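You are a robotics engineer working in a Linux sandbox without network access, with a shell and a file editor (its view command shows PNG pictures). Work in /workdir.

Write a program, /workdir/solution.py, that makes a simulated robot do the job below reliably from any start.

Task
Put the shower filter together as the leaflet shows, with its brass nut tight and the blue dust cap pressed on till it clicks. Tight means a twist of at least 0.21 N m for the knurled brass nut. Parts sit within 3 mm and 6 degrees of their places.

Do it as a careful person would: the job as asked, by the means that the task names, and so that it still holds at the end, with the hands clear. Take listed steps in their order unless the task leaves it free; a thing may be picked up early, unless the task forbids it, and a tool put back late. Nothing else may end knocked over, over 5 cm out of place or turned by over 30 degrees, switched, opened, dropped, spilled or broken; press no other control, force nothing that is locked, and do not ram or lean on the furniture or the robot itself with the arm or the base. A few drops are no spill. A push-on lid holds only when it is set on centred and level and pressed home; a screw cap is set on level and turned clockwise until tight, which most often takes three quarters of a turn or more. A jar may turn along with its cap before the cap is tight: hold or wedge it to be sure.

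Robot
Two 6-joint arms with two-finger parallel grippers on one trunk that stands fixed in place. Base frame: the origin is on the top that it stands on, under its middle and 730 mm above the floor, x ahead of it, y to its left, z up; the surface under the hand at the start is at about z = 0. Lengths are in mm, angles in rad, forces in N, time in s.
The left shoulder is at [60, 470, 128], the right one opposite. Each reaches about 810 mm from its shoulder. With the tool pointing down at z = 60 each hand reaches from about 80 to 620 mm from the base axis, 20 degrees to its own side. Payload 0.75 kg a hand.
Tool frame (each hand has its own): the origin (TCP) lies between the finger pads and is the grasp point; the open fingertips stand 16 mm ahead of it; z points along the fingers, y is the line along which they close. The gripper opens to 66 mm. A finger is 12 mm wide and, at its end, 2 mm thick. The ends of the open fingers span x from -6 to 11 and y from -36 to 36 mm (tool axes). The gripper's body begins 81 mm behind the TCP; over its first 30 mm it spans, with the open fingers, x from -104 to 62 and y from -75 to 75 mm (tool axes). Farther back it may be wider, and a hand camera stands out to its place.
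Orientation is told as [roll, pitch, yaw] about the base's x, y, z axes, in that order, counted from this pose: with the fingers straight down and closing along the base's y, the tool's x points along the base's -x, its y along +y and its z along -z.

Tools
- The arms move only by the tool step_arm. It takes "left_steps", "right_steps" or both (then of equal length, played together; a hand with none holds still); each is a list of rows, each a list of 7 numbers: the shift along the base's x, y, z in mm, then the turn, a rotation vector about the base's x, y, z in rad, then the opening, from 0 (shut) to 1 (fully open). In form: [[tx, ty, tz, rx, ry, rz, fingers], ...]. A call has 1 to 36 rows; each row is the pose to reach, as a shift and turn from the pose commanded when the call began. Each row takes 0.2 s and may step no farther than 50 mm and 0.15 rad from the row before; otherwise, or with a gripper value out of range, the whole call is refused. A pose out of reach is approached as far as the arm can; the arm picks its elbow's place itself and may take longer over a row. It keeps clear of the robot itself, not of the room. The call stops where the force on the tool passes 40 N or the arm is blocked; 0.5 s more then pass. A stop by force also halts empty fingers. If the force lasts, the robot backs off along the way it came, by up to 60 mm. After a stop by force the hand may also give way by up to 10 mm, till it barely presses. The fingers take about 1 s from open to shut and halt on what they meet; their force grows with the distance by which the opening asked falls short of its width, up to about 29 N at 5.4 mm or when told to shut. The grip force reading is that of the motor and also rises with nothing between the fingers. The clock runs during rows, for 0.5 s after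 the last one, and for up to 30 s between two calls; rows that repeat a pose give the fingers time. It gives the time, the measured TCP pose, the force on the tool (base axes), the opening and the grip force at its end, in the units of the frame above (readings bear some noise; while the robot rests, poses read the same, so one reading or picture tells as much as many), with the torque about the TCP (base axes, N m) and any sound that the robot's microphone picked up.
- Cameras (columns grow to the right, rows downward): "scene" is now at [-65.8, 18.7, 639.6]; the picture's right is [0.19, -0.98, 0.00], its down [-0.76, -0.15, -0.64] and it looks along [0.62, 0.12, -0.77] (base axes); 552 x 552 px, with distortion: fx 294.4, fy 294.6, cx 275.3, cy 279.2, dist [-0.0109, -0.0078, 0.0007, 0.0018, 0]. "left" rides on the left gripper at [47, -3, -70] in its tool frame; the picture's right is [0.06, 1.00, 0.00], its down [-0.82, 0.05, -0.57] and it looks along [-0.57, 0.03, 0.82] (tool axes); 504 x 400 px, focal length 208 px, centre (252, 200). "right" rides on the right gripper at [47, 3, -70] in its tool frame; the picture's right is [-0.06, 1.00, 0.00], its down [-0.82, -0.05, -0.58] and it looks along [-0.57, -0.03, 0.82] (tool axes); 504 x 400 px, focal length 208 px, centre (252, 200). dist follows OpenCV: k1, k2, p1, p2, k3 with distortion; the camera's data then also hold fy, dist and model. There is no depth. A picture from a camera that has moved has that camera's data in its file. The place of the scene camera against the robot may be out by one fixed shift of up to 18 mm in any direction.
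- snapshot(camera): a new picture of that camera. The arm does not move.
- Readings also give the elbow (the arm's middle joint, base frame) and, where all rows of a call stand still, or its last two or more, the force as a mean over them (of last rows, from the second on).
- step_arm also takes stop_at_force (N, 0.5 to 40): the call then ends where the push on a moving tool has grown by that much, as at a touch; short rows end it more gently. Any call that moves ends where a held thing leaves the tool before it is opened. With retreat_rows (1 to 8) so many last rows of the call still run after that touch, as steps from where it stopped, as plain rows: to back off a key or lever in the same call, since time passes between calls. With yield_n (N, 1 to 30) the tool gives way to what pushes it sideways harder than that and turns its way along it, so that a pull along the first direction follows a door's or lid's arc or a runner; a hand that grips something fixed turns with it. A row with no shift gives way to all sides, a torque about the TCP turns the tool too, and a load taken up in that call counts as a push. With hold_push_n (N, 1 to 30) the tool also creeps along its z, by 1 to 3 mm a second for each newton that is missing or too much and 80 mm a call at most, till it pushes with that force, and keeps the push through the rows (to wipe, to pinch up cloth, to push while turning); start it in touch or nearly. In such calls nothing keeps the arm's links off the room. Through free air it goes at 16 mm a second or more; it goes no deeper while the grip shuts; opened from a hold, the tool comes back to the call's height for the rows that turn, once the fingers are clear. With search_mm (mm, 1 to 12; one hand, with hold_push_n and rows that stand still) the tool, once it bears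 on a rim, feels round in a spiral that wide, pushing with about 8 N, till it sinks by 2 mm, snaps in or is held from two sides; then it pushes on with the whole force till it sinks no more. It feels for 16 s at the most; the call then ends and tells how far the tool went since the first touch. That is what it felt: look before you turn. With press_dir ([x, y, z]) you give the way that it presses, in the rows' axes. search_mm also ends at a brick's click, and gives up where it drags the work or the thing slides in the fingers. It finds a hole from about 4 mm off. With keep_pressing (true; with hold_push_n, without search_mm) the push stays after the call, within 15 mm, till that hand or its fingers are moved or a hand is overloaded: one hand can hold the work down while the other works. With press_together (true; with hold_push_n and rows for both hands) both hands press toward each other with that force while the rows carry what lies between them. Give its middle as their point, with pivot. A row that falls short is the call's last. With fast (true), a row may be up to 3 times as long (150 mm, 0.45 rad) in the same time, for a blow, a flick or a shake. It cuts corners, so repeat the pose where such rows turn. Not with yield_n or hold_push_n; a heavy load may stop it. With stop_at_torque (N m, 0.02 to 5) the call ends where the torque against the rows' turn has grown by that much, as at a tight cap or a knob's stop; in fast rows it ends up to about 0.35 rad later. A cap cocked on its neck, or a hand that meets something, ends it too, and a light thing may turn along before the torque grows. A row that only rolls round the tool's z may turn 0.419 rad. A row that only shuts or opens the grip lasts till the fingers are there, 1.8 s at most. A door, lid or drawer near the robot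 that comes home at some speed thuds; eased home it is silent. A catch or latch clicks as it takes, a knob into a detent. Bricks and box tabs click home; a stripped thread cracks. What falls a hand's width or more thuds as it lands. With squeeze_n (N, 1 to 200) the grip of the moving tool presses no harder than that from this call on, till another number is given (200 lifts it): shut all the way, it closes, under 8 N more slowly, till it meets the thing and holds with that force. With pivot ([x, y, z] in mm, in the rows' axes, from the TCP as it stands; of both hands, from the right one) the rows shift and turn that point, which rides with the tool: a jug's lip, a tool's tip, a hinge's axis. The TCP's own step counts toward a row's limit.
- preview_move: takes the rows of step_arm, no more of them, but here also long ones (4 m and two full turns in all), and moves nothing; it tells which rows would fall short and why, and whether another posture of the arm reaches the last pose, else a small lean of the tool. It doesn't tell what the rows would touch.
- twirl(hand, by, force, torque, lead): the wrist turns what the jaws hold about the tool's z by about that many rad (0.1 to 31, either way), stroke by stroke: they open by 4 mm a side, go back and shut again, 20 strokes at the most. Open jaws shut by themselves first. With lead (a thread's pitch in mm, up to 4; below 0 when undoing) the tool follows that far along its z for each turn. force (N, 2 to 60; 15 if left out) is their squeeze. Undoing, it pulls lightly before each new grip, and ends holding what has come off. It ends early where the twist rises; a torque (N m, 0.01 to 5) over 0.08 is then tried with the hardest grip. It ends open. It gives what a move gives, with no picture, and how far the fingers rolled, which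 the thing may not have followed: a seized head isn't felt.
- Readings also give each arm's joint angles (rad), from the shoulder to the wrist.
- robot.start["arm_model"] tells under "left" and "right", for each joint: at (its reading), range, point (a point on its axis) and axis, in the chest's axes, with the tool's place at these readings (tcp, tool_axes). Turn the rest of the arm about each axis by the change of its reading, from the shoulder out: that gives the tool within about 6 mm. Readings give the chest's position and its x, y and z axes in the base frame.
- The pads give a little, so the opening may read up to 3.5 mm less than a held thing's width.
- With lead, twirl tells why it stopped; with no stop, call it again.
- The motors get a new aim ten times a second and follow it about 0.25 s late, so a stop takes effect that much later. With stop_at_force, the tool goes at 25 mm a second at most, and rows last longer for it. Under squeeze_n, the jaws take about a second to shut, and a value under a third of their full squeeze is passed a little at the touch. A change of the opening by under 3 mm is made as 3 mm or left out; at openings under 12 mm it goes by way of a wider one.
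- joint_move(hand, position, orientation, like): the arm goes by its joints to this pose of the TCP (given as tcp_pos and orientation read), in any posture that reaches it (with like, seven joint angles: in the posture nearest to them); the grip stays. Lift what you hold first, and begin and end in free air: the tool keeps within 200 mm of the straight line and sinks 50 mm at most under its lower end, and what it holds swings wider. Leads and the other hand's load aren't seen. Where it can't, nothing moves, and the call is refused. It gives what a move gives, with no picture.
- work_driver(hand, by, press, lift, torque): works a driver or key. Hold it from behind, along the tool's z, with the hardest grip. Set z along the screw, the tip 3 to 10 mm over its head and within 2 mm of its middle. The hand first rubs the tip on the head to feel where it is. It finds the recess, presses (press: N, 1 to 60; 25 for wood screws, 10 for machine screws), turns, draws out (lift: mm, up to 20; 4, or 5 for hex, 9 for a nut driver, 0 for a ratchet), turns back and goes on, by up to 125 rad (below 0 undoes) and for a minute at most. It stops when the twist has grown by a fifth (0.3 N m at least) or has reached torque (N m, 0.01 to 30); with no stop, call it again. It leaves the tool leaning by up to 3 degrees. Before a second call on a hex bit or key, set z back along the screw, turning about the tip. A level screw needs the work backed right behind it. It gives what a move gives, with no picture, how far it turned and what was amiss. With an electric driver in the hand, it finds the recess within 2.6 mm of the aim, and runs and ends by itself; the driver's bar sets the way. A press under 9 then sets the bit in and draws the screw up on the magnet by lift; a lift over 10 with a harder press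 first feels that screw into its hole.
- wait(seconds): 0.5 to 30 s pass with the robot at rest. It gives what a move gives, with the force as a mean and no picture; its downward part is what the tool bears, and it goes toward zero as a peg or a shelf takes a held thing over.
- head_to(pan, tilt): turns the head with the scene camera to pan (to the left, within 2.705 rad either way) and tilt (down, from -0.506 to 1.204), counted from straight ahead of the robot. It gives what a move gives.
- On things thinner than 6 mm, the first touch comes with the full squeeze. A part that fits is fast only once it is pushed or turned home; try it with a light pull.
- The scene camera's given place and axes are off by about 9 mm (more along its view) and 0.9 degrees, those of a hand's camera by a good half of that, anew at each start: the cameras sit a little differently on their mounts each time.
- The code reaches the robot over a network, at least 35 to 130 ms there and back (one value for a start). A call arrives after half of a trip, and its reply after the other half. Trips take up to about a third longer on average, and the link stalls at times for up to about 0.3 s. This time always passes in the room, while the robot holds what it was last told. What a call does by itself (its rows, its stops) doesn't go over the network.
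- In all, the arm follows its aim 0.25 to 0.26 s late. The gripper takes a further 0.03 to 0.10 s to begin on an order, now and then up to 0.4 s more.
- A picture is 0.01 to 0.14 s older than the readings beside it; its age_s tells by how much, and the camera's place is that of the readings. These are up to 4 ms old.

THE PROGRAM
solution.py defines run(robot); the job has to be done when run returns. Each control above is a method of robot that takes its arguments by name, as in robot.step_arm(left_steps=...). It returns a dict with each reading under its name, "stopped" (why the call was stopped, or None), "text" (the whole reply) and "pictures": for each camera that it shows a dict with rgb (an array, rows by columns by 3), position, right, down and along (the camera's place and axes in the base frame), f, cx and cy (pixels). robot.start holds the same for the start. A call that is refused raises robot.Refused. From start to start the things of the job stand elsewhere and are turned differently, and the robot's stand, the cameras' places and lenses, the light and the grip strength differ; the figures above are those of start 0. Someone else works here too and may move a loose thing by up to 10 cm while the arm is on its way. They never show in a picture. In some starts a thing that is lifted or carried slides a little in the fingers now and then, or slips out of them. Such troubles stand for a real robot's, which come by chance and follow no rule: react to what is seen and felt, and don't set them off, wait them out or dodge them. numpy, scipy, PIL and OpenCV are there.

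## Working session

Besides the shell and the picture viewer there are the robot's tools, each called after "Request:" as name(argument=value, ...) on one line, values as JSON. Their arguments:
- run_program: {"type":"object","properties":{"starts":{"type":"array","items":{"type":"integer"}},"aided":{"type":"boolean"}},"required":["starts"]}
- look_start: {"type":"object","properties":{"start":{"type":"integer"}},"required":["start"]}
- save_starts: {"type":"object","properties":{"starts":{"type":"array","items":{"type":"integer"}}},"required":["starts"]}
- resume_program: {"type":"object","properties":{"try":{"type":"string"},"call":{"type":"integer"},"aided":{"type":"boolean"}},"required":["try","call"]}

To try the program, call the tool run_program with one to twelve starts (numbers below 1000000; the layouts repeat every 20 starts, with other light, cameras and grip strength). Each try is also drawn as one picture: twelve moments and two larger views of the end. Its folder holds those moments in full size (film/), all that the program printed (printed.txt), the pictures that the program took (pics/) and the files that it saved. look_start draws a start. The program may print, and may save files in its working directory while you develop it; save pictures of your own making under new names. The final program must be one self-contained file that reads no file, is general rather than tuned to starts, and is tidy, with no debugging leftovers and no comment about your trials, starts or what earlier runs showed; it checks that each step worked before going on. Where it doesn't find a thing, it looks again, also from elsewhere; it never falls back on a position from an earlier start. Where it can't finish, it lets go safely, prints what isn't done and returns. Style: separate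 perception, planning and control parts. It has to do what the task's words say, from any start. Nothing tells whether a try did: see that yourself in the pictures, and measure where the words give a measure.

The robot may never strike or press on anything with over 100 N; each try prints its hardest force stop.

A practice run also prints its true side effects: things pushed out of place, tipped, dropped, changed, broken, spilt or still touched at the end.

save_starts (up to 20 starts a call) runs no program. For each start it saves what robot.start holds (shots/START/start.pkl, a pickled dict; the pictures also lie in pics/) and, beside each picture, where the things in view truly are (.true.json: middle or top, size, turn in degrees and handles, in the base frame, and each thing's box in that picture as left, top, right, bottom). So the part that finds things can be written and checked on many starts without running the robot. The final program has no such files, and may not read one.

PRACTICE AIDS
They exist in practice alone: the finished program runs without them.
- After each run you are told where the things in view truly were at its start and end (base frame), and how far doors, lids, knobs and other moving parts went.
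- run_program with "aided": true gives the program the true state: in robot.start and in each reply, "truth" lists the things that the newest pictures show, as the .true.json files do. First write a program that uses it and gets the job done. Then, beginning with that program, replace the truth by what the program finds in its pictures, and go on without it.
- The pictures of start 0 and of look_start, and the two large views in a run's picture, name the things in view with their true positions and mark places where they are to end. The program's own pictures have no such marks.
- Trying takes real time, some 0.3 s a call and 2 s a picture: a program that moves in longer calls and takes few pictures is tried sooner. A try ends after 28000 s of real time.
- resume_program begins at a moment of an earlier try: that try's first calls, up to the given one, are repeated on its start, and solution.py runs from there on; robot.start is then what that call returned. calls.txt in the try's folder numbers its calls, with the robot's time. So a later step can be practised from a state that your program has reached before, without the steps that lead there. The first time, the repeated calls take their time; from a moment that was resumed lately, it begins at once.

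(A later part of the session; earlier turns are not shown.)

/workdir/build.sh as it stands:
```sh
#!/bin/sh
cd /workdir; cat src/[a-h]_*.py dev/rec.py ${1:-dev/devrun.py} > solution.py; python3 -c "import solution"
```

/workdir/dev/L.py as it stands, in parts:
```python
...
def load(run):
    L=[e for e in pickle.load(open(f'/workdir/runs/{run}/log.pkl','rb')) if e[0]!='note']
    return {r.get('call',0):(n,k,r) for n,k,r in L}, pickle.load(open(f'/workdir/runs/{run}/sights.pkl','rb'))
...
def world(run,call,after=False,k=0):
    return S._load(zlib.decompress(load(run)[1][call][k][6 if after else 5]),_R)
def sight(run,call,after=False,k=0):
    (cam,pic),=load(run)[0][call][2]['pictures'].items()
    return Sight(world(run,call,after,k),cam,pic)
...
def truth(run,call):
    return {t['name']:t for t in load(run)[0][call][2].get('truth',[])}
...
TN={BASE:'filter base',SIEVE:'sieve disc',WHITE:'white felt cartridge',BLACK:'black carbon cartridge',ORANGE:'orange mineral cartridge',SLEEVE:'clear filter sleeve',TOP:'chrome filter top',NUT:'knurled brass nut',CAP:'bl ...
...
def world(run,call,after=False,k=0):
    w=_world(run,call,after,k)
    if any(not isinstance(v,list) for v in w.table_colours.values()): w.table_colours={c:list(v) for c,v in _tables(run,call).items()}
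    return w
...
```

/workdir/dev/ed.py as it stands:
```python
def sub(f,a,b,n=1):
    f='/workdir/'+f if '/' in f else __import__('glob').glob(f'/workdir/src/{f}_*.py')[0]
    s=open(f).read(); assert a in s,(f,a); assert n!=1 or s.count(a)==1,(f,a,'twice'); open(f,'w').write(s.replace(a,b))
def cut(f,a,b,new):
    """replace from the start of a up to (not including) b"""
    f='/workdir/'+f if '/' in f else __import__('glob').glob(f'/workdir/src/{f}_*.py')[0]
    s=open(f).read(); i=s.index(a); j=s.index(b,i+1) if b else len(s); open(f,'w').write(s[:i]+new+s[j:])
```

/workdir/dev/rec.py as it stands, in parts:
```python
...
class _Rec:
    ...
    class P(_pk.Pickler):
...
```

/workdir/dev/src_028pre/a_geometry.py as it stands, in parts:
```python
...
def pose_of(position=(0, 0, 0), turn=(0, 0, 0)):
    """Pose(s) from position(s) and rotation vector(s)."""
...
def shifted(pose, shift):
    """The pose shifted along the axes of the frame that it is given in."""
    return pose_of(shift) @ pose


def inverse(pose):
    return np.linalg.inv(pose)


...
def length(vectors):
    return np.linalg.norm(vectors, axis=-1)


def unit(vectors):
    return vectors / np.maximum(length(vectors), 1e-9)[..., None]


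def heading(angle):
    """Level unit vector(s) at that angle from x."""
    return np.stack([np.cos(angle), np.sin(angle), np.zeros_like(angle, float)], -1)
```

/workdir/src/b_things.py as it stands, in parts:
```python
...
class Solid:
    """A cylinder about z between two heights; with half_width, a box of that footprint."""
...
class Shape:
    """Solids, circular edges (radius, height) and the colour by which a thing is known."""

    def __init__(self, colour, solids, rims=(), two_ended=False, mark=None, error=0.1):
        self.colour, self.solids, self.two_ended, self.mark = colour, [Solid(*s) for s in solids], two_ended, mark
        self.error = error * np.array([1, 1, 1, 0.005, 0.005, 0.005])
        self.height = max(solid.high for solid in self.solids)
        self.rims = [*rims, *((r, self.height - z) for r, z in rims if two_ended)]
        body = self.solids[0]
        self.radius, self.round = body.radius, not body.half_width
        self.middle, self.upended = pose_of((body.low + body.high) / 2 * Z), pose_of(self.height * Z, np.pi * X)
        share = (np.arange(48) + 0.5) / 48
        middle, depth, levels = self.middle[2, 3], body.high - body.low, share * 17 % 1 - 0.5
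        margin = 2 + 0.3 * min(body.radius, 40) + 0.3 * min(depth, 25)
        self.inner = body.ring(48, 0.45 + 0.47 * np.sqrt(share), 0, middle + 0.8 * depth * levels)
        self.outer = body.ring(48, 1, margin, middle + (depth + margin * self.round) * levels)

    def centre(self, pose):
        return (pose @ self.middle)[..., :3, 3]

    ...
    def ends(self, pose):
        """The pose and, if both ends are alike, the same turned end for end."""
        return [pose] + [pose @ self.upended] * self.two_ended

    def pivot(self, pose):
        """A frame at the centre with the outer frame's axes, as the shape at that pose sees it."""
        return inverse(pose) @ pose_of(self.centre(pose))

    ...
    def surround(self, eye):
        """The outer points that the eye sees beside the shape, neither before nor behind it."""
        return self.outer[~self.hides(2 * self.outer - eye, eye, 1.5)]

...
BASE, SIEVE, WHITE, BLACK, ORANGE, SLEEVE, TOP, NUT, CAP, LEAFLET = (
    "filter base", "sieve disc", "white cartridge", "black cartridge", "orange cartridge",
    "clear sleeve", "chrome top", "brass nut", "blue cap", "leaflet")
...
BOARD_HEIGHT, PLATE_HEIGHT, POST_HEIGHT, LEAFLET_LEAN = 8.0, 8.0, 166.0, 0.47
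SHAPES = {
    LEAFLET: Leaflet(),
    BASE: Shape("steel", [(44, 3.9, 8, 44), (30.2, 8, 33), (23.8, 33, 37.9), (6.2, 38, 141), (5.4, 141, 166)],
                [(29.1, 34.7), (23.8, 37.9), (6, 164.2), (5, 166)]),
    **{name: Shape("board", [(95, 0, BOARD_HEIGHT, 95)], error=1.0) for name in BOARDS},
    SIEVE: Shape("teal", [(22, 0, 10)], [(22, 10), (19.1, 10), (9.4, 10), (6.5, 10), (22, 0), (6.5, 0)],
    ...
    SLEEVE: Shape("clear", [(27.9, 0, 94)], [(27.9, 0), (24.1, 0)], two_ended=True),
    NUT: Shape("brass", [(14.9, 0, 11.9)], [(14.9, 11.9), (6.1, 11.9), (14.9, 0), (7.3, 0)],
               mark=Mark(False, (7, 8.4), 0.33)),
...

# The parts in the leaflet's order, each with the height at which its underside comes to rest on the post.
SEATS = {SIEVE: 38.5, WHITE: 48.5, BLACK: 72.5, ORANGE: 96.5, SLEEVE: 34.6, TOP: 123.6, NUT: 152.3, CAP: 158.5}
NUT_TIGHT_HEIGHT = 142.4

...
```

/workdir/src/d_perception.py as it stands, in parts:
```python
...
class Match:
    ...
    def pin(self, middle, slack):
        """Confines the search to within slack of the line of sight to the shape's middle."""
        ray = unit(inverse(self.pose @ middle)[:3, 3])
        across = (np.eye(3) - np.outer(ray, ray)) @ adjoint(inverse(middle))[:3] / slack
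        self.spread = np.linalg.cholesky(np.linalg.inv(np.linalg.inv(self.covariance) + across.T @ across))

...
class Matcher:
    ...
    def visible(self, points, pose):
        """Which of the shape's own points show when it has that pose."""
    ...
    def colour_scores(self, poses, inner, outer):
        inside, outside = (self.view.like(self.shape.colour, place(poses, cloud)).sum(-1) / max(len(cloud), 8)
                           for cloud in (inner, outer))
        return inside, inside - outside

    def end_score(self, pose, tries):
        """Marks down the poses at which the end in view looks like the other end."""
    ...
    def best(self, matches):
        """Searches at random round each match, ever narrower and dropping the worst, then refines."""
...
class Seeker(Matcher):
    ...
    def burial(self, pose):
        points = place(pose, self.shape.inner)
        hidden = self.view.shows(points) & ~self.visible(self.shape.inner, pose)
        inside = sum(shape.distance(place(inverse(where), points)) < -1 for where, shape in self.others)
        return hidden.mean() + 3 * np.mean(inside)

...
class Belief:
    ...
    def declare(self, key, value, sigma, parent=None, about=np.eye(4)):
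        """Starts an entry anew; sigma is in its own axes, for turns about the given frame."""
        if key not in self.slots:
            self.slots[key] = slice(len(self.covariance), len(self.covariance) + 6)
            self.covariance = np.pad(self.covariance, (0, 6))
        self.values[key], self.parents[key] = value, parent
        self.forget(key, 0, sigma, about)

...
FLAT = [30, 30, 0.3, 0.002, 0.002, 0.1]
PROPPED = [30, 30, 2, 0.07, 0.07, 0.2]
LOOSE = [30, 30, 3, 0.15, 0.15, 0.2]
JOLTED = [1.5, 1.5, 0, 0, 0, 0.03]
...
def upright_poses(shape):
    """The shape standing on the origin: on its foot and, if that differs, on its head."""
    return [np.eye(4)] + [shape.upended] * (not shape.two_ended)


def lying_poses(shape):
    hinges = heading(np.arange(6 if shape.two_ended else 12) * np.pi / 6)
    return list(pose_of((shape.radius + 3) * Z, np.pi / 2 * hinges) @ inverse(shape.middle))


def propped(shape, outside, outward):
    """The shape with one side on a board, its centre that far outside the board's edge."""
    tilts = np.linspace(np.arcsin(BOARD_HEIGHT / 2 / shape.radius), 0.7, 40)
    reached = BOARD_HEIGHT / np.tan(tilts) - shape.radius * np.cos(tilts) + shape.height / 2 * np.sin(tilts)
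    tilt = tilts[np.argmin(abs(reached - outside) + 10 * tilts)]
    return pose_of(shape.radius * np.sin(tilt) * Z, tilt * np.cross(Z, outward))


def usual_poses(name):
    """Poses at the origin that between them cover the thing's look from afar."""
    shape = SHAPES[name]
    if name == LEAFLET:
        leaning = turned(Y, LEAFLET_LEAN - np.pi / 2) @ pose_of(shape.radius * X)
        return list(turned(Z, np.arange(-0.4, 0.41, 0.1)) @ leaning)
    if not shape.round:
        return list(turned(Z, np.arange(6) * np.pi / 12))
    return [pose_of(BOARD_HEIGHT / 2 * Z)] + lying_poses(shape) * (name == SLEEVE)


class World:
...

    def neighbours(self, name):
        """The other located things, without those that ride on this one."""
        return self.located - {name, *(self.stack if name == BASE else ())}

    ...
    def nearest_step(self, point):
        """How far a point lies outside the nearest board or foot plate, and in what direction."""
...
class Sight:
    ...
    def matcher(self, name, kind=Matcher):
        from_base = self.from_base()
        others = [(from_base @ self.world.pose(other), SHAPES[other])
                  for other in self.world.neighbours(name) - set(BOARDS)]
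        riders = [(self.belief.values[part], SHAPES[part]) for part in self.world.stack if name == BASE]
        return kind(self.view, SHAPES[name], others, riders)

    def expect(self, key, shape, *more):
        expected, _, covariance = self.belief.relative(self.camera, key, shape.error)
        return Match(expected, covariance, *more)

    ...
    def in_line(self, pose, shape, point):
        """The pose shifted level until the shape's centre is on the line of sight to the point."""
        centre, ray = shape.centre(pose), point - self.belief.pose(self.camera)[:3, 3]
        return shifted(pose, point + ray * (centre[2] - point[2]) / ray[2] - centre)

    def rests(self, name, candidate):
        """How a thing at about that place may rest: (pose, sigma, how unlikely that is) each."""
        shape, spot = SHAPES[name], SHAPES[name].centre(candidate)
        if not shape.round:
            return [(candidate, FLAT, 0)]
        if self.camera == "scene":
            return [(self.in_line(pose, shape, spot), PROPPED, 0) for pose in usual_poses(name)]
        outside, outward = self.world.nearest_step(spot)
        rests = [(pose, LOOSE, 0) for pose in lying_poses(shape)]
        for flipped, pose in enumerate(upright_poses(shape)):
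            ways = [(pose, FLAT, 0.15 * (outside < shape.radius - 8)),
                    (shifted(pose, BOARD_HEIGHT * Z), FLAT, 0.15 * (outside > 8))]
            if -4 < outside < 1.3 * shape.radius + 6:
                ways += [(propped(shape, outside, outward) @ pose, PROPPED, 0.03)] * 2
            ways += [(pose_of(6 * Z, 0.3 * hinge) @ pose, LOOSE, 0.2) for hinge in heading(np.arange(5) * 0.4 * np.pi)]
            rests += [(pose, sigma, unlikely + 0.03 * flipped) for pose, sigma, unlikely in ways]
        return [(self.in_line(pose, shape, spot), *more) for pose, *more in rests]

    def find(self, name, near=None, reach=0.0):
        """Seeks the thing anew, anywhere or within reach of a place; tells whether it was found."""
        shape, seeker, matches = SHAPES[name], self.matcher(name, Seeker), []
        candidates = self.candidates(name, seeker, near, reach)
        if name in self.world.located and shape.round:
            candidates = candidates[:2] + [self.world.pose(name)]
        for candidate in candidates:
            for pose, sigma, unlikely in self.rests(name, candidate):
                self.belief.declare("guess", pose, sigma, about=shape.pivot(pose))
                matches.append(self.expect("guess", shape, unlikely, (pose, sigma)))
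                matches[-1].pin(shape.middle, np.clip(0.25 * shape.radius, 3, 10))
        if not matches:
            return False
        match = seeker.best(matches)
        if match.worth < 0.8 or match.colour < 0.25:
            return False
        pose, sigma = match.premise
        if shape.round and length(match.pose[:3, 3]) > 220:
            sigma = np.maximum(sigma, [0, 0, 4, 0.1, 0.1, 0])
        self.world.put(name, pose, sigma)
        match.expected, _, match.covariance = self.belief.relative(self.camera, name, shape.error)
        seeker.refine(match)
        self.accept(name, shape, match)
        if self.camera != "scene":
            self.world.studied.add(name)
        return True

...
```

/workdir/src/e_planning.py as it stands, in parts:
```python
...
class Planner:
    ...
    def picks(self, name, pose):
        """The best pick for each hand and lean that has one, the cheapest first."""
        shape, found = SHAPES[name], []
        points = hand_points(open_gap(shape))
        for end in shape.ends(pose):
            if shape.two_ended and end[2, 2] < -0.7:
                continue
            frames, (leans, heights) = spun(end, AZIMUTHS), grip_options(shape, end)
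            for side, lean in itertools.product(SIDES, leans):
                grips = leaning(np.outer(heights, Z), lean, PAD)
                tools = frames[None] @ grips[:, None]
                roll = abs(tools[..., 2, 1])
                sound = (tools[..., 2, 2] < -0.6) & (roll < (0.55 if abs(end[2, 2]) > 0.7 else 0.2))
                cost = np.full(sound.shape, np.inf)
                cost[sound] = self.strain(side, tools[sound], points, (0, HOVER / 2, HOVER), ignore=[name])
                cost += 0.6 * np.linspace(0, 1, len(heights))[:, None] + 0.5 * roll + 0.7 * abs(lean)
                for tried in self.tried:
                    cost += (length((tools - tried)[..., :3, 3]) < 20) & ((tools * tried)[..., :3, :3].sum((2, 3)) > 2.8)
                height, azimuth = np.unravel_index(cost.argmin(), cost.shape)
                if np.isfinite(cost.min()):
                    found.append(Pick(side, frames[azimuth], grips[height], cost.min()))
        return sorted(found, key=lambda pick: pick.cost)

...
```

```bash
cd /workdir; cat src/g_*.py
```

```text
# ----------------------------------------------------------------------------------------
# The job
# ----------------------------------------------------------------------------------------

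ATTEMPTS = 8
HEAD_POSES = (0.0, 0.95), (0.6, 0.9), (-0.6, 0.9)
SWEEP = np.array([(320, 130, 0), (320, 400, 0), (170, 200, 0), (480, 250, 0)])
NUDGES = 1.1 * np.array([0 * X, 0 * X, X, -X, Y, -Y])      # aims beside the post's axis, for one try each
BASE_PUSH, HARDEST_GRIP, CAP_PUSHES = 18, 200, (12, 17, 22, 26, 30)

# Twists in N m: where the nut begins to bite, and what it has to bear twice over. That is the
# 0.21 that count as tight, with room for the wrist's friction and the reading's noise.
BITING, TIGHT = 0.17, 0.31
SHORT_STROKE = 0.06 * np.arange(1, 11)


class Rig:
    """The two arms with their cameras: gets about, and finds things."""

    def __init__(self, robot):
        self.robot, self.world = robot, World(robot)
        self.planner = Planner(self.world)
        self.arms = {side: Arm(robot, self.world, side) for side in SIDES}

    def go(self, side, joints):
        if not abs(joints - self.world.joints(side)).max() < 0.03:
            self.arms[side].travel(self.planner.route(side, joints))

    def reach(self, side, tool):
        """Brings the tool to that pose, with the other arm out of the way."""
        self.park(other_side(side))
        self.go(side, self.world.joints_at(side, tool))

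    def parked(self, side):
        return abs(self.world.joints(side) - self.planner.parking(side)).max() < 0.1

    def park(self, *sides):
        for side in itertools.filterfalse(self.parked, sides):
            try:
                self.go(side, self.planner.parking(side))
            except Blocked:
                for first in (other_side(side), side):
                    self.go(first, self.planner.parking(first))

    def rise(self, side):
        """Lifts the hand clear: straight up as far as the arm reaches, and then by the shoulder."""
        arm, (lift, straight) = self.arms[side], self.planner.way_up(side)
        if straight > 2:
            arm.line(shifted(arm.tool, straight * Z), 12)
        if lift > straight + 2:
            arm.dip(straight - lift)

    def look(self, side, anew=None, slack=None):
        return self.world.snapshot(side).review(anew, slack)

    def confirm(self, sides, *names):
        """Looks with these hands; raises Trouble unless the base and the parts are about where they were."""
        before, seen = self.world.pose(BASE), set()
        for side in sides:
            # From the hand that holds it, too little of the clear sleeve shows to overrule the other hand.
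            seen |= self.look(side, slack=dict.fromkeys(seen & {SLEEVE}))
        if not seen & {BASE, *self.world.stack}:
            self.world.studied.discard(BASE)
            raise Trouble("the base doesn't show where it should be")
        for name in names:
            if name not in seen:
                raise Trouble(f"the {name} doesn't show where it should be")
        change = motion_between(before, self.world.pose(BASE))
        if length(change[:3]) > 20 or length(change[3:]) > 0.35:
            raise Trouble("the base has been moved")

    def view(self, side, point, distance):
        """Points the hand's camera at that point; tells whether it could."""
        tool = self.planner.viewpoint(side, point, distance)
        if tool is not None:
            self.reach(side, tool)
        return tool is not None

    def watch(self, side):
        """Points the hand's camera at the post from aside; tells whether it could."""
        joints = self.planner.lookout(side)
        if joints is None:
            return False
        if not self.world.held[side] and self.world.gaps[side] < 55:
            self.arms[side].grip(FULL_GAP)
        try:
            self.go(side, joints)
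        except Blocked:
            return False
        return True

    def study(self, name, side):
        """Looks at a thing from close by; tells whether it was made out."""
        if name == BASE:
            self.park(other_side(side))
            return self.watch(side) and BASE in self.look(side)
        return self.view(side, self.world.centre(name), 150) and name in self.look(side, anew=name)

    def sightings(self, name):
        """Looks for a thing from ever new places, and yields each time that it seems to show."""
        if name in self.world.located:
            yield
        for pan, tilt in HEAD_POSES:
            self.park(*SIDES)
            self.world.turn_head(pan, tilt)
            if self.world.snapshot("scene").find(name):
                yield
        for side, spot in itertools.product(SIDES, SWEEP):
            spot = spot * [1, np.sign(self.world.shoulders[side][1, 3]), 1]
            if self.view(side, spot, 200) and self.world.snapshot(side).find(name):
                yield

    def locate(self, name):
        """Makes sure that a hand's camera has made the thing out."""
        if name in self.world.studied:
            return
        for _ in self.sightings(name):
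            if any(self.study(name, side) for side in self.world.sides_near(name)):
                return
            self.world.lose(name)
        raise Trouble(f"the {name} is nowhere to be seen")

    def survey(self):
        """Finds all things with the head's camera, then lets the hands' cameras look closer."""
        world = self.world
        for side in SIDES:
            Sight(world, side, self.robot.start["pictures"][side]).set_camera()
            self.arms[side].travel([self.planner.parking(side)])
        sight = world.snapshot("scene")
        for name in SHAPES:
            sight.find(name)
        self.locate(BASE)
        for side in world.sides_near(BASE):
            if side != world.sides_near(BASE)[0]:
                self.study(BASE, side)
            for name in SEATS:
                if name in world.located - world.studied and world.sides_near(name)[0] == side:
                    self.study(name, side)

    def from_above(self):
        return sorted(SIDES, key=lambda side: -self.world.tool(side)[2, 3])

    def withdraw(self):
        """Lets go of all that isn't carried and lifts the hands clear, the higher one first."""
        for side in self.from_above():
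            if not self.arms[side].opening and not self.world.held[side]:
                self.arms[side].grip(min(self.world.gaps[side] + 14, FULL_GAP))
            self.rise(side)


class Job(Rig):
    """The assembly. Each step checks its outcome and raises Trouble if that is amiss."""

    def __init__(self, robot):
        super().__init__(robot)
        self.twists = [0.0, 0.0]
        self.steps = [("find the parts", self.survey),
                      *((f"put the {name} on", partial(self.mount, name)) for name in SEATS if name != CAP),
                      ("tighten the nut", self.tighten),
                      ("let go of the nut", self.stand_clear),
                      ("press the cap on", self.press_cap)]

    def run(self):
        """Works through the steps; those that are left in the list are not done."""
        while self.steps:
            self.persist(self.steps[0][1])
            del self.steps[0]

    def persist(self, step):
        for attempt in range(ATTEMPTS):
            try:
                if attempt:
                    self.withdraw()
                return step()
            except MISHAPS:
                if attempt == ATTEMPTS - 1:
                    raise

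    def stand_clear(self):
        """Sets down what is still carried and takes both arms away from the work."""
        for side, name in self.world.held.items():
            if name:
                self.set_down(name, side, self.planner.resting_place(name, side))
        self.withdraw()
        self.park(*self.from_above())

    # Taking and placing

    def fetch(self, name):
        """Takes the part from the table, or off the post; returns the hand that has it."""
        world, shape = self.world, SHAPES[name]
        self.locate(name)
        pick = self.planner.pick(name)
        if not pick:
            world.lose(name)
            raise Trouble(f"neither hand can take the {name} where it is")
        side, arm = pick.side, self.arms[pick.side]
        arm.grip(open_gap(shape))
        self.reach(side, shifted(pick.tool, HOVER * Z))
        on_table = world.belief.parents[name] is None
        for lift, anew in ((18, name if on_table else None), (0, None)):
            if name not in self.look(side, anew, {name: SHOVED}):
                world.studied.discard(name)
                raise Trouble(f"the {name} doesn't show where it was")
            if not pick.adjust(shape, world.pose(name)) or not self.planner.allows(name, pick):
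                raise Trouble(f"the {name} lies otherwise than it seemed")
            arm.line(shifted(pick.tool, lift * Z), 6)
            arm.settle(shifted(pick.tool, lift * Z), tolerance=(1, 0.8, 0.8 + lift / 15, 0.03, 0.03, 0.06))
        arm.grip(0)
        if not shape.fills(world.gaps[side]):
            raise Trouble(f"the fingers missed the {name}")
        world.take(name, side, pick.frame)
        self.rise(side)
        self.look(side)
        return side

    def set_down(self, name, side, pose):
        world, arm = self.world, self.arms[side]
        self.reach(side, shifted(pose, HOVER * Z) @ world.grip(name))
        self.look(side)
        arm.line(shifted(pose, 7 * Z) @ world.grip(name), 6)
        arm.settle(shifted(pose, Z), inverse(world.grip(name)), (2, 2, 0.7, 0.03, 0.03, 0.1))
        world.release(side)
        arm.grip(open_gap(SHAPES[name]))
        arm.line(shifted(arm.tool, HOVER * Z))
        self.look(side, anew=name)

    def mount(self, name):
        """Brings the part from wherever it is to its seat on the base."""
        world = self.world
        self.locate(BASE)
        if name in world.at_post and self.seated(name, world.sides_near(BASE)):
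            return
        for _ in range(3):
            side = world.holder(name) or self.fetch(name)
            frame, cost = self.planner.seating(name, side, world.grip(name))
            if np.isfinite(cost):
                self.thread(name, side, frame)
                if not self.seated(name, [other_side(side), side]):
                    raise Trouble(f"the {name} doesn't sit on its seat")
                return
            self.set_down(name, side, self.planner.resting_place(name, side))
        raise Trouble(f"no grip takes the {name} to the post")

    def align(self, name, eyes, frame, mouth, nudge):
        """Brings the held part by sight to where a dip of the shoulder takes it into the mouth."""
        world, arm = self.world, self.arms[self.world.holder(name)]

        def poised(least, most):
            entering = world.joints_at(arm.side, world.on_post(frame, mouth) @ pose_of(nudge) @ world.grip(name))
            gap = np.clip(world.from_post(name)[2] - mouth, least, most)
            return world.links_at(arm.side, dipped(entering, -gap))[-1] @ inverse(world.grip(name))

        play = 2 if name == SLEEVE else 1
        if world.from_post(name)[2] > mouth + 20:
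            arm.line(poised(7, 7) @ world.grip(name), 5)
        for _ in range(5):
            if length(motion_between(poised(4, 7), world.pose(name))[3:5]) > 0.13:
                raise Trouble(f"the {name} has slid in the fingers")
            arm.settle(poised(4, 7), inverse(world.grip(name)), (0.3 * play, 0.3 * play, 2, 0.02, 0.02, 0.5))
            world.loosen(name, 0.2 * GRIPPED)
            self.confirm(eyes, name)
            if length((poised(0, 20) - world.pose(name))[:2, 3]) < 0.55 * play:
                return

    def enter(self, name, eyes, frame, mouth):
        """Takes the held part over a mouth; where it bears on the rim, lifts it and aims anew."""
        world, arm = self.world, self.arms[self.world.holder(name)]
        inside = (mouth + max(mouth - 8, SEATS[name])) / 2
        for nudge in NUDGES:
            self.align(name, eyes, frame, mouth, nudge)
            arm.dip(world.from_post(name)[2] - inside + 5)
            world.loosen(name, 0.5 * GRIPPED)
            self.confirm(eyes)
            if world.from_post(name)[2] < inside and length(world.from_post(name)[:2]) < 3:
                return
            arm.dip(world.from_post(name)[2] - mouth - 6)
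            world.loosen(name, 0.5 * GRIPPED)
            world.loosen(BASE, JOLTED)
            self.confirm(eyes, name)
        raise Trouble(f"the {name} doesn't slide on")

    def thread(self, name, side, frame):
        """Slides the held part, turned like the frame, down the post and lets it go."""
        world, arm, other = self.world, self.arms[side], other_side(side)
        self.reach(side, world.on_post(frame, ENTRY) @ world.grip(name))
        eyes = [other] * self.watch(other) + [side]
        self.confirm(eyes, name)
        for mouth in MOUTHS.get(name, [POST_HEIGHT]):
            self.enter(name, eyes, frame, mouth)
        height = self.planner.release_height(name, side, frame)
        if height < world.from_post(name)[2] - 1.5:
            arm.line(world.on_post(frame, height) @ world.grip(name), learn=False)
        world.release(side)
        arm.grip(open_gap(SHAPES[name]))
        self.rise(side)

    def seated(self, name, sides):
        """Looks with one hand after the other; tells whether the part is seen to sit on its seat."""
        world = self.world
        world.loosen(BASE, JOLTED)
        for side in sides:
            if self.watch(side) and world.snapshot(side).find_on_post(name):
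                above = world.from_post(name)[2] - SEATS[name]
                if above < -5:      # a nut that is upside down slides past the thread
                    world.put(name, world.pose(name) @ SHAPES[name].upended, THREADED, BASE)
                elif above < 2.2:
                    world.stack.append(name)
                if not 2.2 <= above < 6:
                    return name in world.stack
            self.park(side)
        return False

    # The nut and the cap

    def hold_base(self, side):
        """Pins the base's plate to the table with the fingertips of that hand."""
        world, arm = self.world, self.arms[side]
        tool, gap = self.planner.holding(side)
        arm.grip(max(gap, NUT_GAP))
        self.reach(side, shifted(world.pose(BASE) @ tool, 25 * Z) @ pose_of(-25 * Z))
        self.confirm([side])
        arm.grip(gap)
        arm.line(shifted(world.pose(BASE) @ tool, 5 * Z), 6)
        arm.settle(shifted(world.pose(BASE) @ tool, 4 * Z), tolerance=(1.5, 1.5, 1.5, 0.03, 0.03, 0.02))
        arm.line(world.pose(BASE) @ tool, 2, learn=False)
        arm.press(BASE_PUSH, keep=True)

    def grip_nut(self, side, aside):
        """Takes hold of the nut, that far along the pads from the wrist's axis; returns its way left to go."""
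        world, arm = self.world, self.arms[side]
        for _ in range(3):
            world.loosen(BASE, JOLTED)
            world.loosen(NUT, [0, 0, 2, 0, 0, 0])
            self.confirm([side], NUT)
            way_left = world.from_post(NUT)[2] - NUT_TIGHT_HEIGHT
            height = NUT_TIGHT_HEIGHT + NUT_GRIP + max(way_left - 2.5, 0)
            goal = world.on_post(arm.tool @ TOOL_DOWN, height) @ TOOL_DOWN @ pose_of(-aside * X)
            if length((goal - arm.tool)[:3, 3]) < 6:
                break
            arm.line(goal, 4)
        arm.settle(goal, tolerance=(0.45, 0.45, 1.1, 0.015, 0.015, 1))
        arm.grip(0, HARDEST_GRIP)
        if not SHAPES[NUT].fills(world.gaps[side]):
            raise Trouble("the fingers missed the nut")
        return way_left

    def spin_nut(self, side, last):
        """One long stroke, near the seat in small steps; tells whether the nut bit on the way."""
        arm = self.arms[side]
        near_seat = self.grip_nut(side, 0.7) < 2.2
        start, count = arm.tool, 1 + near_seat * int((last - arm.joints[5]) / 0.25)
        for angle in np.linspace(arm.joints[5], last, count + 1)[1:]:
            if arm.wring(angle, BITING) or arm.twist > BITING or length((arm.tool - start)[:2, 3]) > 2.5:
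                return True
        return False

    def pull_nut(self, side):
        """One short stroke in tiny steps that notes the twists; tells whether the nut bites.

        Under load the nut rolls along the pads, so it is taken in their middle.
        """
        arm, twists = self.arms[side], []
        way_left = self.grip_nut(side, PAD[0])
        start = arm.tool
        for angle in arm.joints[5] + SHORT_STROKE:
            arm.roll(angle)
            twists.append(arm.twist)
            if arm.twist > TIGHT and way_left > 2.5:
                raise Trouble(f"the nut sticks {way_left:.0f} mm above its seat")
            self.twists.append(arm.twist)
            if self.tight() or length((arm.tool - start)[:2, 3]) > 2.2:
                break
        return max(twists) > 0.8 * BITING

    def tight(self):
        return sorted(self.twists)[-2] > TIGHT

    def screw_down(self, side, first, last):
        """Turns the nut, stroke by stroke between those angles of the wrist, until it is tight."""
        arm, biting = self.arms[side], False
        for _ in range(int(10 * 2 * np.pi / (last - first)) + 10):
            biting = self.pull_nut(side) if biting else self.spin_nut(side, last)
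            arm.grip(NUT_GAP)
            if self.tight():
                return
            if not biting or arm.joints[5] + SHORT_STROKE[-1] > last:
                arm.roll(first)
        raise Trouble("the nut doesn't get tight")

    def tighten(self):
        world = self.world
        self.locate(BASE)
        side = self.planner.turning()
        self.hold_base(other_side(side))
        first, last = self.planner.stroke(side)
        self.arms[side].grip(NUT_GAP)
        above = world.joints_at(side, world.pose(BASE) @ pose_of((SEATS[NUT] + NUT_GRIP + 12) * Z) @ TOOL_DOWN)
        self.go(side, np.r_[above[:5], first])
        self.screw_down(side, first, last)
        print(f"The nut is tight: it bore a twist of {max(self.twists):.2f} N m.")

    def press_cap(self):
        world = self.world
        self.mount(CAP)
        side, tool = self.planner.pressing()
        arm = self.arms[side]
        if not self.clicked():
            arm.grip(NUT_GAP)
            self.reach(side, shifted(world.pose(BASE) @ tool, 18 * Z))
            self.confirm([side], CAP)
            arm.grip(0)
            arm.line(shifted(world.pose(BASE) @ tool, 5 * Z), 3)
            arm.settle(shifted(world.pose(BASE) @ tool, 4 * Z), tolerance=(0.8, 0.8, 1, 0.03, 0.03, 1))
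            arm.line(world.pose(BASE) @ tool, 2, learn=False)
            for force in CAP_PUSHES:
                if not self.clicked():
                    arm.press(force)
            arm.line(shifted(arm.tool, 30 * Z))
            arm.grip(NUT_GAP)
        if not self.clicked():
            raise Trouble("the cap doesn't click")
        if not self.seated(CAP, [side, other_side(side)]):
            raise Trouble("the cap doesn't sit on its seat")
        print("The cap has clicked home.")

    def clicked(self):
        return any(word in arm.sounds for arm in self.arms.values() for word in ("snap", "click"))
```

```bash
cd /workdir; cat dev/ed.py dev/L.py dev/hy.py dev/t9.py dev/t10.py dev/vw.py dev/st.py dev/sq.py dev/resume.py; ls runs | tail -50 | tr '\n' ' '
```

```text
def sub(f,a,b,n=1):
    f='/workdir/'+f if '/' in f else __import__('glob').glob(f'/workdir/src/{f}_*.py')[0]
    s=open(f).read(); assert a in s,(f,a); assert n!=1 or s.count(a)==1,(f,a,'twice'); open(f,'w').write(s.replace(a,b))
def cut(f,a,b,new):
    """replace from the start of a up to (not including) b"""
    f='/workdir/'+f if '/' in f else __import__('glob').glob(f'/workdir/src/{f}_*.py')[0]
    s=open(f).read(); i=s.index(a); j=s.index(b,i+1) if b else len(s); open(f,'w').write(s[:i]+new+s[j:])
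# library: from L import *
import sys,pickle,zlib,numpy as np,cv2,functools
sys.path.insert(0,'/workdir'); import solution as S
from solution import *
from PIL import Image
np.set_printoptions(precision=2,suppress=True,linewidth=200)
@functools.lru_cache(3)
def load(run):
    L=[e for e in pickle.load(open(f'/workdir/runs/{run}/log.pkl','rb')) if e[0]!='note']
    return {r.get('call',0):(n,k,r) for n,k,r in L}, pickle.load(open(f'/workdir/runs/{run}/sights.pkl','rb'))
class _R: start={}
def world(run,call,after=False,k=0):
    return S._load(zlib.decompress(load(run)[1][call][k][6 if after else 5]),_R)
def sight(run,call,after=False,k=0):
    (cam,pic),=load(run)[0][call][2]['pictures'].items()
    return Sight(world(run,call,after,k),cam,pic)
def redo(run,call,k=0):
    s=sight(run,call,k=k); _,name,a,kw,r,*_=load(run)[1][call][k]
    return s,getattr(s,name)(*a,**kw),r
def truth(run,call):
    return {t['name']:t for t in load(run)[0][call][2].get('truth',[])}
def draw(s,zoom=2,crop=None,names=None,size=None,overlay=True):
    v=s.view; im=cv2.resize(v.rgb,None,fx=zoom,fy=zoom,interpolation=cv2.INTER_CUBIC)
    for n in (names or s.world.located) if overlay else ():
        pose=s.from_base()@s.world.pose(n)
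        if (pose@SHAPES[n].middle)[2,3]<20: continue
        pts,_=s.matcher(n).outline(pose)
        for p in v.project(place(pose,pts)) if len(pts) else ():
            cv2.circle(im,tuple(int(x) for x in np.rint((p+.5)*zoom-.5)),1 if zoom>2 else 0,(255,0,0) if n!=BASE else (0,255,0),-1)
    if crop is not None:
        c=v.project(place(s.from_base(),np.array(crop[0],float))[0]); h=crop[1]
        im=cv2.getRectSubPix(im,(int(2*h*zoom),)*2,tuple(float(x) for x in c*zoom))
    if s.camera!='scene': im=im[::-1,::-1]
    return np.ascontiguousarray(im)
def show(ims,cols=2,out='/tmp/s.png'):
    h=max(i.shape[0] for i in ims);w=max(i.shape[1] for i in ims);cols=min(cols,len(ims))
    W=np.zeros((h*-(-len(ims)//cols),w*cols,3),np.uint8)
    for k,i in enumerate(ims): W[k//cols*h:k//cols*h+i.shape[0],k%cols*w:k%cols*w+i.shape[1]]=i
    Image.fromarray(W).save(out)
def steps(r,k0,k1,name=None):
    C,Sg=load(r);w=None
    for k in range(k0,k1):
        n,kw,rep=C[k]
        if n=='step_arm':
            s='left' if 'left_steps' in kw else 'right'
            if w: w.note(rep)
            print(k,s[0],len(kw[s+'_steps']),w.from_post(name).round(1) if w and name else rep[s+'_tcp_pos'],(np.delete(rep[s+'_joint angles'],2)*1e3).astype(int),np.rint(rep[s+'_force']).astype(int),rep['stopped'] or '')
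        elif k in Sg:
            a=world(r,k);w=world(r,k,1)
            print(k,'look',kw['camera'][0],*([a.from_post(name).round(1),w.from_post(name).round(1),name in (Sg[k][0][4] or ()) if not isinstance(Sg[k][0][4],(bool,np.bool_)) else Sg[k][0][4]] if name else []),'B' if isinstance(Sg[k][0][4],set) and BASE in Sg[k][0][4] else '-')
TN={BASE:'filter base',SIEVE:'sieve disc',WHITE:'white felt cartridge',BLACK:'black carbon cartridge',ORANGE:'orange mineral cartridge',SLEEVE:'clear filter sleeve',TOP:'chrome filter top',NUT:'knurled brass nut',CAP:'blue dust cap'}
def true_rel(run,call,name):
    T=truth(run,call)
    if TN[BASE] not in T or TN[name] not in T: return None
    b=T[TN[BASE]]; axis=np.array(b['centre'])-3*heading(np.radians(b['yaw'])); axis[2]-=83
    return np.array(T[TN[name]]['centre'])-axis, b['tilt'], T[TN[name]]['tilt']
def est_rel(w,name):
    return w.centre(name)-place(w.pose(BASE),np.array([0,0,w.centre(name)[2]-w.pose(BASE)[2,3]]))[0]*[1,1,0]-w.pose(BASE)[2,3]*Z
_world=world
def world(run,call,after=False,k=0):
    w=_world(run,call,after,k)
    if any(not isinstance(v,list) for v in w.table_colours.values()): w.table_colours={c:list(v) for c,v in _tables(run,call).items()}
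    return w
@functools.lru_cache(3)
def _alltables(run):
    out=[]
    for k in sorted(load(run)[1])[:40]:
        w=_world(run,k); w.table_colours={}
        (cam,pic),=load(run)[0][k][2]['pictures'].items()
        v=Sight.__new__(Sight); v.world,v.belief,v.camera,v.view=w,w.belief,cam,View(pic)
        if cam=='scene': w.belief.values['head']=read_camera(pic)
        v.cover_robot(); out.append((k,cam,v.view.table_colour(v.bare_table())))
    return out
def _tables(run,call):
    d={}
    for k,c,t in _alltables(run):
        if k<call and t is not None: d.setdefault(c,[]).append(t)
    return d
# hy.py NAME run:call ... best fit of each kind of rest
from st import *
ims=[]; N=getattr(S,sys.argv[1])
for a in sys.argv[2:]:
    run,k=a.split(':'); run='0'+run.replace('_','_start'); k=int(k); out=[]
    for kind in (1,0,-1):
        s=sight(run,k,after=True); w=s.world; shape=SHAPES[N]; seeker=s.matcher(N,Seeker); ms=[]
        for rep in range(3):
          for pose,sigma,unl in s.rests(N,w.pose(N)):
            if round(pose[2,2])!=kind: continue
            s.belief.declare("guess", pose, sigma, about=shape.pivot(pose))
            ms.append(s.expect('guess',shape,unl,(pose,sigma))); ms[-1].pin(shape.middle,np.clip(0.25*shape.radius,3,10))
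        if not ms: continue
        m=seeker.best(ms)
        P=w.pose(s.camera)@m.pose
        con=seeker.colour_scores(m.pose[None],shape.inner,shape.surround(inverse(m.pose)[:3,3]))[1][0]
        es=seeker.end_score(m.pose,m.pose[None])[0] if shape.mark else 0
        out.append(f"{kind}: w{m.worth:.2f} edge{m.score-con/2-es:.2f} con{con:.2f} sup{m.support:.2f} sur{m.surprise:.1f} end{es:.2f}")
        w.belief.values[N]=P; d=length(m.pose[:3,3])
        ims.append(cv2.resize(draw(s,zoom=4,crop=(w.centre(N),int(208*shape.radius*1.6/d)),names=[N]),(200,200),interpolation=cv2.INTER_AREA))
    print(a,*out,sep=' | ')
show(ims,6)
# redo every recorded search; compare place and tilt with the truth
from st import *
import glob
rec=[]
best=Matcher.best
def spy(self,matches):
    m=best(self,matches)
    if isinstance(self,Seeker): rec.append((self.shape,m.worth,m.colour,m.support))
    return m
Matcher.best=spy
out=[]
runs=[d[8:] for p in sys.argv[1].split(',') for d in sorted(glob.glob(f'../runs/{p}'))][int(sys.argv[2])::2]
only=[getattr(S,n) for n in sys.argv[3:]] or TN
for run in runs:
    C,Sg=load(run)
    for k in sorted(Sg):
        for i,e in enumerate(Sg[k]):
            name=e[2][0] if e[1] in('find','review') and e[2] else None
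            if name not in only: continue
            s=sight(run,k,False,i);rec.clear();old=world(run,k,1,i)
            if e[1]=='find': r=s.find(name)
            else: r=name in s.review(*e[2])
            T=truth(run,k).get(TN[name]);q=[x[1:] for x in rec if x[0] is SHAPES[name]]
            def f(w,ok):
                if not ok: return None
                t=np.degrees(np.arccos(np.clip(w.pose(name)[2,2],-1,1)))
                return (round(length((w.centre(name)-T['centre'])[:2])) if T else -1, round(t), w.pose(name)[:3,2].round(1))
            out.append((run,k,e[0],name,T and T['tilt'],f(old,name in old.located),f(s.world,r),round(length(s.world.centre(name)-s.world.pose(e[0])[:3,3])) if r else 0,*(np.round(q[-1],2) if q else (0,0,0))))
pickle.dump(out,open(f'/tmp/t9_{sys.argv[2]}.pkl','wb'))
from L import *
O=sorted(pickle.load(open('/tmp/t9_0.pkl','rb'))+pickle.load(open('/tmp/t9_1.pkl','rb')),key=lambda o:o[:2])
def bad(o,x):
    if x is None: return 'none'
    if x[0]>30: return 'far'
    if o[2]=='scene' or o[4] is None: return ''
    e=abs(x[1]-o[4])
    if SHAPES[o[3]].two_ended: e=min(e,abs(180-x[1]-o[4]))
    return 'tilt' if e>(25 if o[7]>170 else 12) else ''
import collections
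print(collections.Counter((bad(o,o[5]),bad(o,o[6])) for o in O))
for o in O:
    if bad(o,o[6]) and (len(sys.argv)>1 or bad(o,o[6])!=bad(o,o[5]) or bad(o,o[6])=='tilt'): print(o[0][1:3],o[0][9:],o[1],o[2][0],o[3],'true',o[4],'old',o[5] and o[5][:2],'new',o[6] and o[6][:2],*o[7:])
for cam in (1,0):
  for n in sorted({o[3] for o in O}):
    v=np.array([o[8:] for o in O if o[3]==n and (o[2]=='scene')==cam and not bad(o,o[6])])
    if len(v): print('scene' if cam else 'hand',n,len(v),'min',v.min(0),'median',np.median(v,0).round(2))
# vw.py run:call[:zoom] ... redo the search and draw it
from st import *
ims=[]
for a in sys.argv[1:]:
    run,k,*z=a.split(':'); run='0'+run.replace('_','_start'); k=int(k)
    Sg=load(run)[1]
    i=[i for i,e in enumerate(Sg[k]) if e[2] and e[2][0] in TN and (len(z)<2 or e[2][0]==getattr(S,z[1]))][0]; e=Sg[k][i]; n=e[2][0]
    s=sight(run,k,False,i); r=s.find(n) if e[1]=='find' else n in s.review(*e[2]); w=s.world
    d=length(w.centre(n)-w.pose(s.camera)[:3,3]); h=int(s.view.focal*SHAPES[n].radius*float(z[0] if z else 2.5)/d)
    im=cv2.resize(draw(s,zoom=4,crop=(w.centre(n),h),names=[n]),(280,280),interpolation=cv2.INTER_AREA)
    cv2.putText(im,f"{a} {r} {w.centre(n).round()}",(2,12),0,0.4,(255,255,0),1); ims.append(im)
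show(ims,4)
from L import *
import time
from L import _R
def job(run,label):
    calls,data=pickle.load(open(f'/workdir/runs/{run}/states.pkl','rb'))[label]
    return S._load(data,_R)
class Replay:
    class Refused(Exception): pass
    def __init__(s,run,call): s.C=load(run)[0]; s.calls=call; s.start=s.C[0][2]
    def __getattr__(s,n):
        if n.startswith('_'): raise AttributeError(n)
        def f(**k):
            s.calls+=1
            if s.calls not in s.C or s.C[s.calls][0]!=n: raise SystemExit(f'diverged at {s.calls}')
            return s.C[s.calls][2]
        return f
def replay(run,label):
    calls,data=pickle.load(open(f'/workdir/runs/{run}/states.pkl','rb'))[label]
    r=Replay(run,calls); return S._load(data,r),r
from st import *
def seq(run,name,k0,k1,pics=None):
    C,Sg=load(run)
    for k in sorted(Sg):
        if not k0<=k<=k1: continue
        e=Sg[k][-1]; i=len(Sg[k])-1; w=world(run,k,1,i); T=truth(run,k).get(TN[name])
        eye=(inverse(w.pose(name))@w.pose(e[0]))[:3,3]-SHAPES[name].middle[:3,3]
        if length(eye)>300: continue
        ok=name in e[4] if isinstance(e[4],set) else e[4]
        print(k,e[0][0],'A' if e[2] and e[2][0]==name else ' ','ok' if ok else 'NO',w.centre(name).round(),w.pose(name)[:3,2].round(2),'d%d a%d'%(length(eye),np.degrees(np.arccos(unit(eye)[2]))),T and (T['centre'][2],T['tilt']))
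        if pics is not None:
            s=sight(run,k,1,i); h=int(208*SHAPES[name].radius*1.7/length(eye))
            im=cv2.resize(draw(s,zoom=4,crop=(w.centre(name),h),names=[name]),(170,170),interpolation=cv2.INTER_AREA); cv2.putText(im,str(k),(2,12),0,0.45,(255,255,0),1); pics.append(im)
# usage: resume.py run label -> builds solution.py that loads the state and goes on with the job's steps
import sys,pickle,base64,zlib,glob
run,label=sys.argv[1:3]
st=pickle.load(open(f'/workdir/runs/{run}/states.pkl','rb'))
if label not in st: print(list(st));sys.exit()
calls,data=st[label]
s=''.join(open(f).read() for f in sorted(glob.glob('/workdir/src/[a-h]_*.py')))+open('/workdir/dev/rec.py').read()+open('/workdir/dev/devrun.py').read()
s+=f'''
_STATE={base64.b64encode(zlib.compress(data))!r}
def run(robot):
    robot=_Rec(robot);robot.calls={calls}
    def body():
        job=_load(_zl.decompress(_b64.b64decode(_STATE)),robot)
        {sys.argv[3] if len(sys.argv)>3 else 'job.run(); job.persist(job.stand_clear)'}
    _go(robot,body)
'''
open('/workdir/solution.py','w').write(s);print('resume',run,'call',calls)
021_start0 021_start1 021_start3 022_start0 022_start1 022_start2 022_start3 023_start1 023_start10 023_start11 023_start12 023_start16 023_start17 023_start18 023_start2 023_start3 023_start4 023_start5 023_start7 024_start10 025_start20 025_start26 025_start28 025_start29 025_start30 025_start31 025_start33 025_start34 025_start35 025_start39 026_start39 027_start20 027_start21 027_start22 027_start23 027_start24 027_start25 027_start27 027_start30 027_start32 027_start36 027_start37 027_start38 028_start0 028_start13 028_start6 028_start8 029_start13 029_start6 029_start8 
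```

```bash
cd /workdir; cp -r src dev/src_029; cat > /tmp/e1.py <<'EOF'
from ed import *
sub('b','''    """Solids, circular edges (radius, height) and the colour by which a thing is known."""

    def __init__(self, colour, solids, rims=(), two_ended=False, mark=None, error=0.1):
        self.colour, self.solids, self.two_ended, self.mark = colour, [Solid(*s) for s in solids], two_ended, mark
''','''    """Solids, circular edges (radius, height) and the colour by which a thing is known.

    The ends of a two-ended shape look alike; it may go on either way up unless it is threaded.
    """

    def __init__(self, colour, solids, rims=(), two_ended=False, threaded=False, mark=None, error=0.1):
        self.colour, self.solids, self.mark = colour, [Solid(*solid) for solid in solids], mark
        self.two_ended, self.either_way = two_ended, two_ended and not threaded
''')
sub('b','''        """The pose and, if both ends are alike, the same turned end for end."""
        return [pose] + [pose @ self.upended] * self.two_ended
''','''        """The pose and, if that serves as well, the same turned end for end."""
        return [pose] + [pose @ self.upended] * self.either_way
''')
cut('b','    NUT: Shape("brass"','}\n\n# The parts in','''    NUT: Shape("brass", [(14.9, 0, 11.9)], [(14.9, 0), (6.2, 0)], two_ended=True, threaded=True),
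''')
sub('e','if shape.two_ended and end[2, 2] < -0.7:','if shape.either_way and end[2, 2] < -0.7:')
sub('d','''LOOSE = [30''','''ROLLED = [30, 30, 0.4, 0.01, 0.01, 0.2]
LOOSE = [30''')
sub('d','''    return list(pose_of((shape.radius + 3) * Z, np.pi / 2 * hinges) @ inverse(shape.middle))
''','''    return list(pose_of(shape.radius * Z, np.pi / 2 * hinges) @ inverse(shape.middle))
''')
sub('d','''    return [pose_of(BOARD_HEIGHT / 2 * Z)] + lying_poses(shape) * (name == SLEEVE)
''','''    return [shifted(pose, BOARD_HEIGHT / 2 * Z) for pose in [np.eye(4)] + lying_poses(shape) * (name == SLEEVE)]
''')
cut('d','        outside, outward = self.world.nearest_step(spot)\n        rests','    def find(self','''        outside, outward = self.world.nearest_step(spot)
        rests = []
        for pose in lying_poses(shape):
            rests += [(shifted(pose, 3 * Z), LOOSE, 0.1)]
            rests += [(pose, ROLLED, 0)] * int(outside > -10)
            rests += [(shifted(pose, BOARD_HEIGHT * Z), ROLLED, 0)] * int(outside < 10)
        for pose in upright_poses(shape):
            rests += [(pose, FLAT, 0.15 * (outside < shape.radius - 8)),
                      (shifted(pose, BOARD_HEIGHT * Z), FLAT, 0.15 * (outside > 8))]
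            if -4 < outside < 1.3 * shape.radius + 6:
                rests += [(propped(shape, outside, outward) @ pose, PROPPED, 0.03)] * 2
            rests += [(pose_of(6 * Z, 0.3 * hinge) @ pose, LOOSE, 0.2) for hinge in heading(np.arange(5) * 0.4 * np.pi)]
        rests = [(self.as_before(name, pose), *more) for pose, *more in rests]
        return [(self.in_line(pose, shape, spot), sigma, unlikely + self.world.upheaval(name, pose))
                for pose, sigma, unlikely in rests]

''')
sub('d','''        rests = [(self.as_before(name, pose), *more) for pose, *more in rests]
''','''        if shape.two_ended:
            rests = [(min(pose, pose @ shape.upended, key=partial(self.world.upheaval, name)), *more)
                     for pose, *more in rests]
''')
sub('d','''    def neighbours(self, name):''','''    def upheaval(self, name, pose):
        """How unlikely it is that the part has come to point like that pose."""
        before = self.pose(name)[:3, 2] if name in self.belief.values else Z
        return (0.04 if name in self.studied else 0.01) * (1 - before @ pose[:3, 2])

    def neighbours(self, name):''')
EOF
dev/py /tmp/e1.py; ./build.sh; dev/py hy.py CAP 29_13:210 29_13:228 29_13:231 29_13:242
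```

```text
29_13:210 | 1: w1.14 edge0.49 con0.90 sup0.40 sur0.0 end-0.00 | 0: w1.14 edge0.45 con0.92 sup0.68 sur0.8 end-0.06 | -1: w0.73 edge0.35 con0.57 sup0.55 sur0.1 end-0.10
29_13:228 | 1: w1.11 edge0.46 con0.87 sup0.41 sur0.0 end-0.00 | 0: w1.12 edge0.45 con0.93 sup0.65 sur0.7 end-0.07 | -1: w0.70 edge0.41 con0.83 sup0.51 sur0.0 end-0.30
29_13:231 | 1: w1.08 edge0.43 con0.90 sup0.40 sur0.1 end-0.00 | 0: w1.11 edge0.43 con0.93 sup0.65 sur0.6 end-0.07 | -1: w0.70 edge0.30 con0.84 sup0.32 sur0.1 end-0.10
29_13:242 | 1: w1.10 edge0.45 con0.90 sup0.38 sur0.1 end-0.00 | 0: w1.06 edge0.40 con0.93 sup0.57 sur2.3 end-0.00 | -1: w0.71 edge0.31 con0.50 sup0.57 sur0.2 end-0.05
```

View /tmp/s.png

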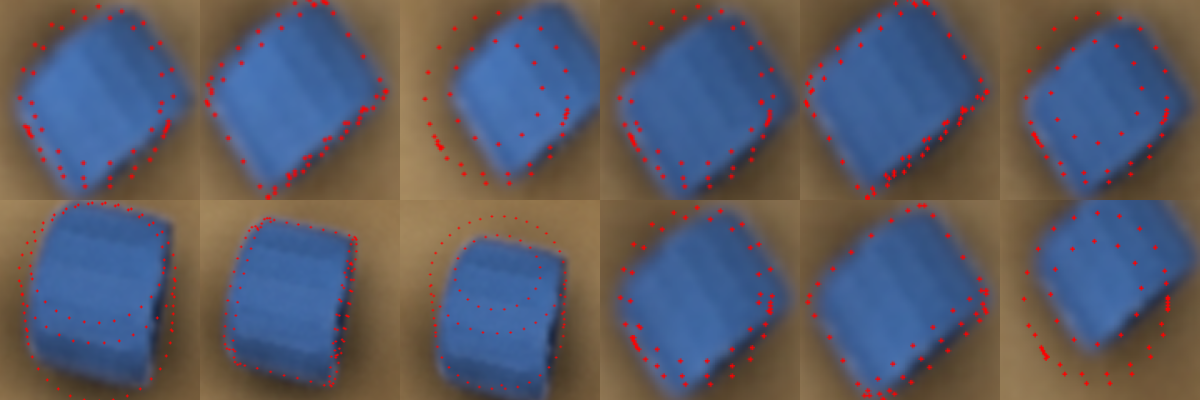

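```bash
cd /workdir; cat > dev/kinds.py <<'EOF'
# best fit per kind of rest for every recorded search with a hand camera -> /tmp/kinds_N.pkl
from st import *
import glob
runs=[d[8:] for p in sys.argv[1].split(',') for d in sorted(glob.glob(f'../runs/{p}'))][int(sys.argv[2])::2]
out=[]
for run in runs:
    C,Sg=load(run); n0=0
    for k in sorted(Sg):
        for i,e in enumerate(Sg[k]):
            N=e[2][0] if e[1] in('find','review') and e[2] else None
            if N not in SEATS or e[0]=='scene': continue
            T=truth(run,k).get(TN[N])
            if not T: continue
            if T['tilt']<3:
                n0+=1
                if n0%3: continue
            s=sight(run,k,True,i); w=s.world; shape=SHAPES[N]
            if length((w.centre(N)-T['centre'])[:2])>30: continue
            w.studied.discard(N); seeker=s.matcher(N,Seeker); rests=s.rests(N,w.pose(N)); fits=[]
            for kind in (1,0,-1):
                ms=[]
                for pose,sigma,unl in rests:
                    if round(pose[2,2])!=kind: continue
                    s.belief.declare("guess", pose, sigma, about=shape.pivot(pose))
                    ms.append(s.expect('guess',shape,unl-w.upheaval(N,pose),(pose,sigma))); ms[-1].pin(shape.middle,np.clip(0.25*shape.radius,3,10))
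                if not ms: continue
                m=seeker.best(ms); P=w.pose(s.camera)@m.pose
                cl=[c[seeker.visible(c,m.pose)] for c in (shape.inner,shape.surround(inverse(m.pose)[:3,3]))]
                con=seeker.colour_scores(m.pose[None],*cl)[1][0]
                es=seeker.end_score(m.pose,m.pose[None])[0] if shape.mark else 0
                bur=seeker.burial(m.pose)
                fits.append(dict(kind=kind,tilt=np.degrees(np.arccos(P[2,2])),edge=m.score-con/2-es+bur,con=con,sup=m.support,es=es,bur=bur,sur=m.surprise,unl=m.unlikely,col=m.colour,d=length(m.pose[:3,3]),P=P,
                    face=unit(inverse(m.pose@shape.middle)[:3,3])[2]))
            out.append((run,k,N,T['tilt'],fits))
pickle.dump(out,open(f'/tmp/kinds_{sys.argv[2]}.pkl','wb'))
EOF
time (dev/py kinds.py '027*,028*,029*' 0 & dev/py kinds.py '027*,028*,029*' 1; wait)
```

```text
/workdir/dev/kinds.py:32: RuntimeWarning: invalid value encountered in arccos
  fits.append(dict(kind=kind,tilt=np.degrees(np.arccos(P[2,2])),edge=m.score-con/2-es+bur,con=con,sup=m.support,es=es,bur=bur,sur=m.surprise,unl=m.unlikely,col=m.colour,d=length(m.pose[:3,3]),P=P,

real	2m3.318s
user	4m1.408s
sys	0m2.089s
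```

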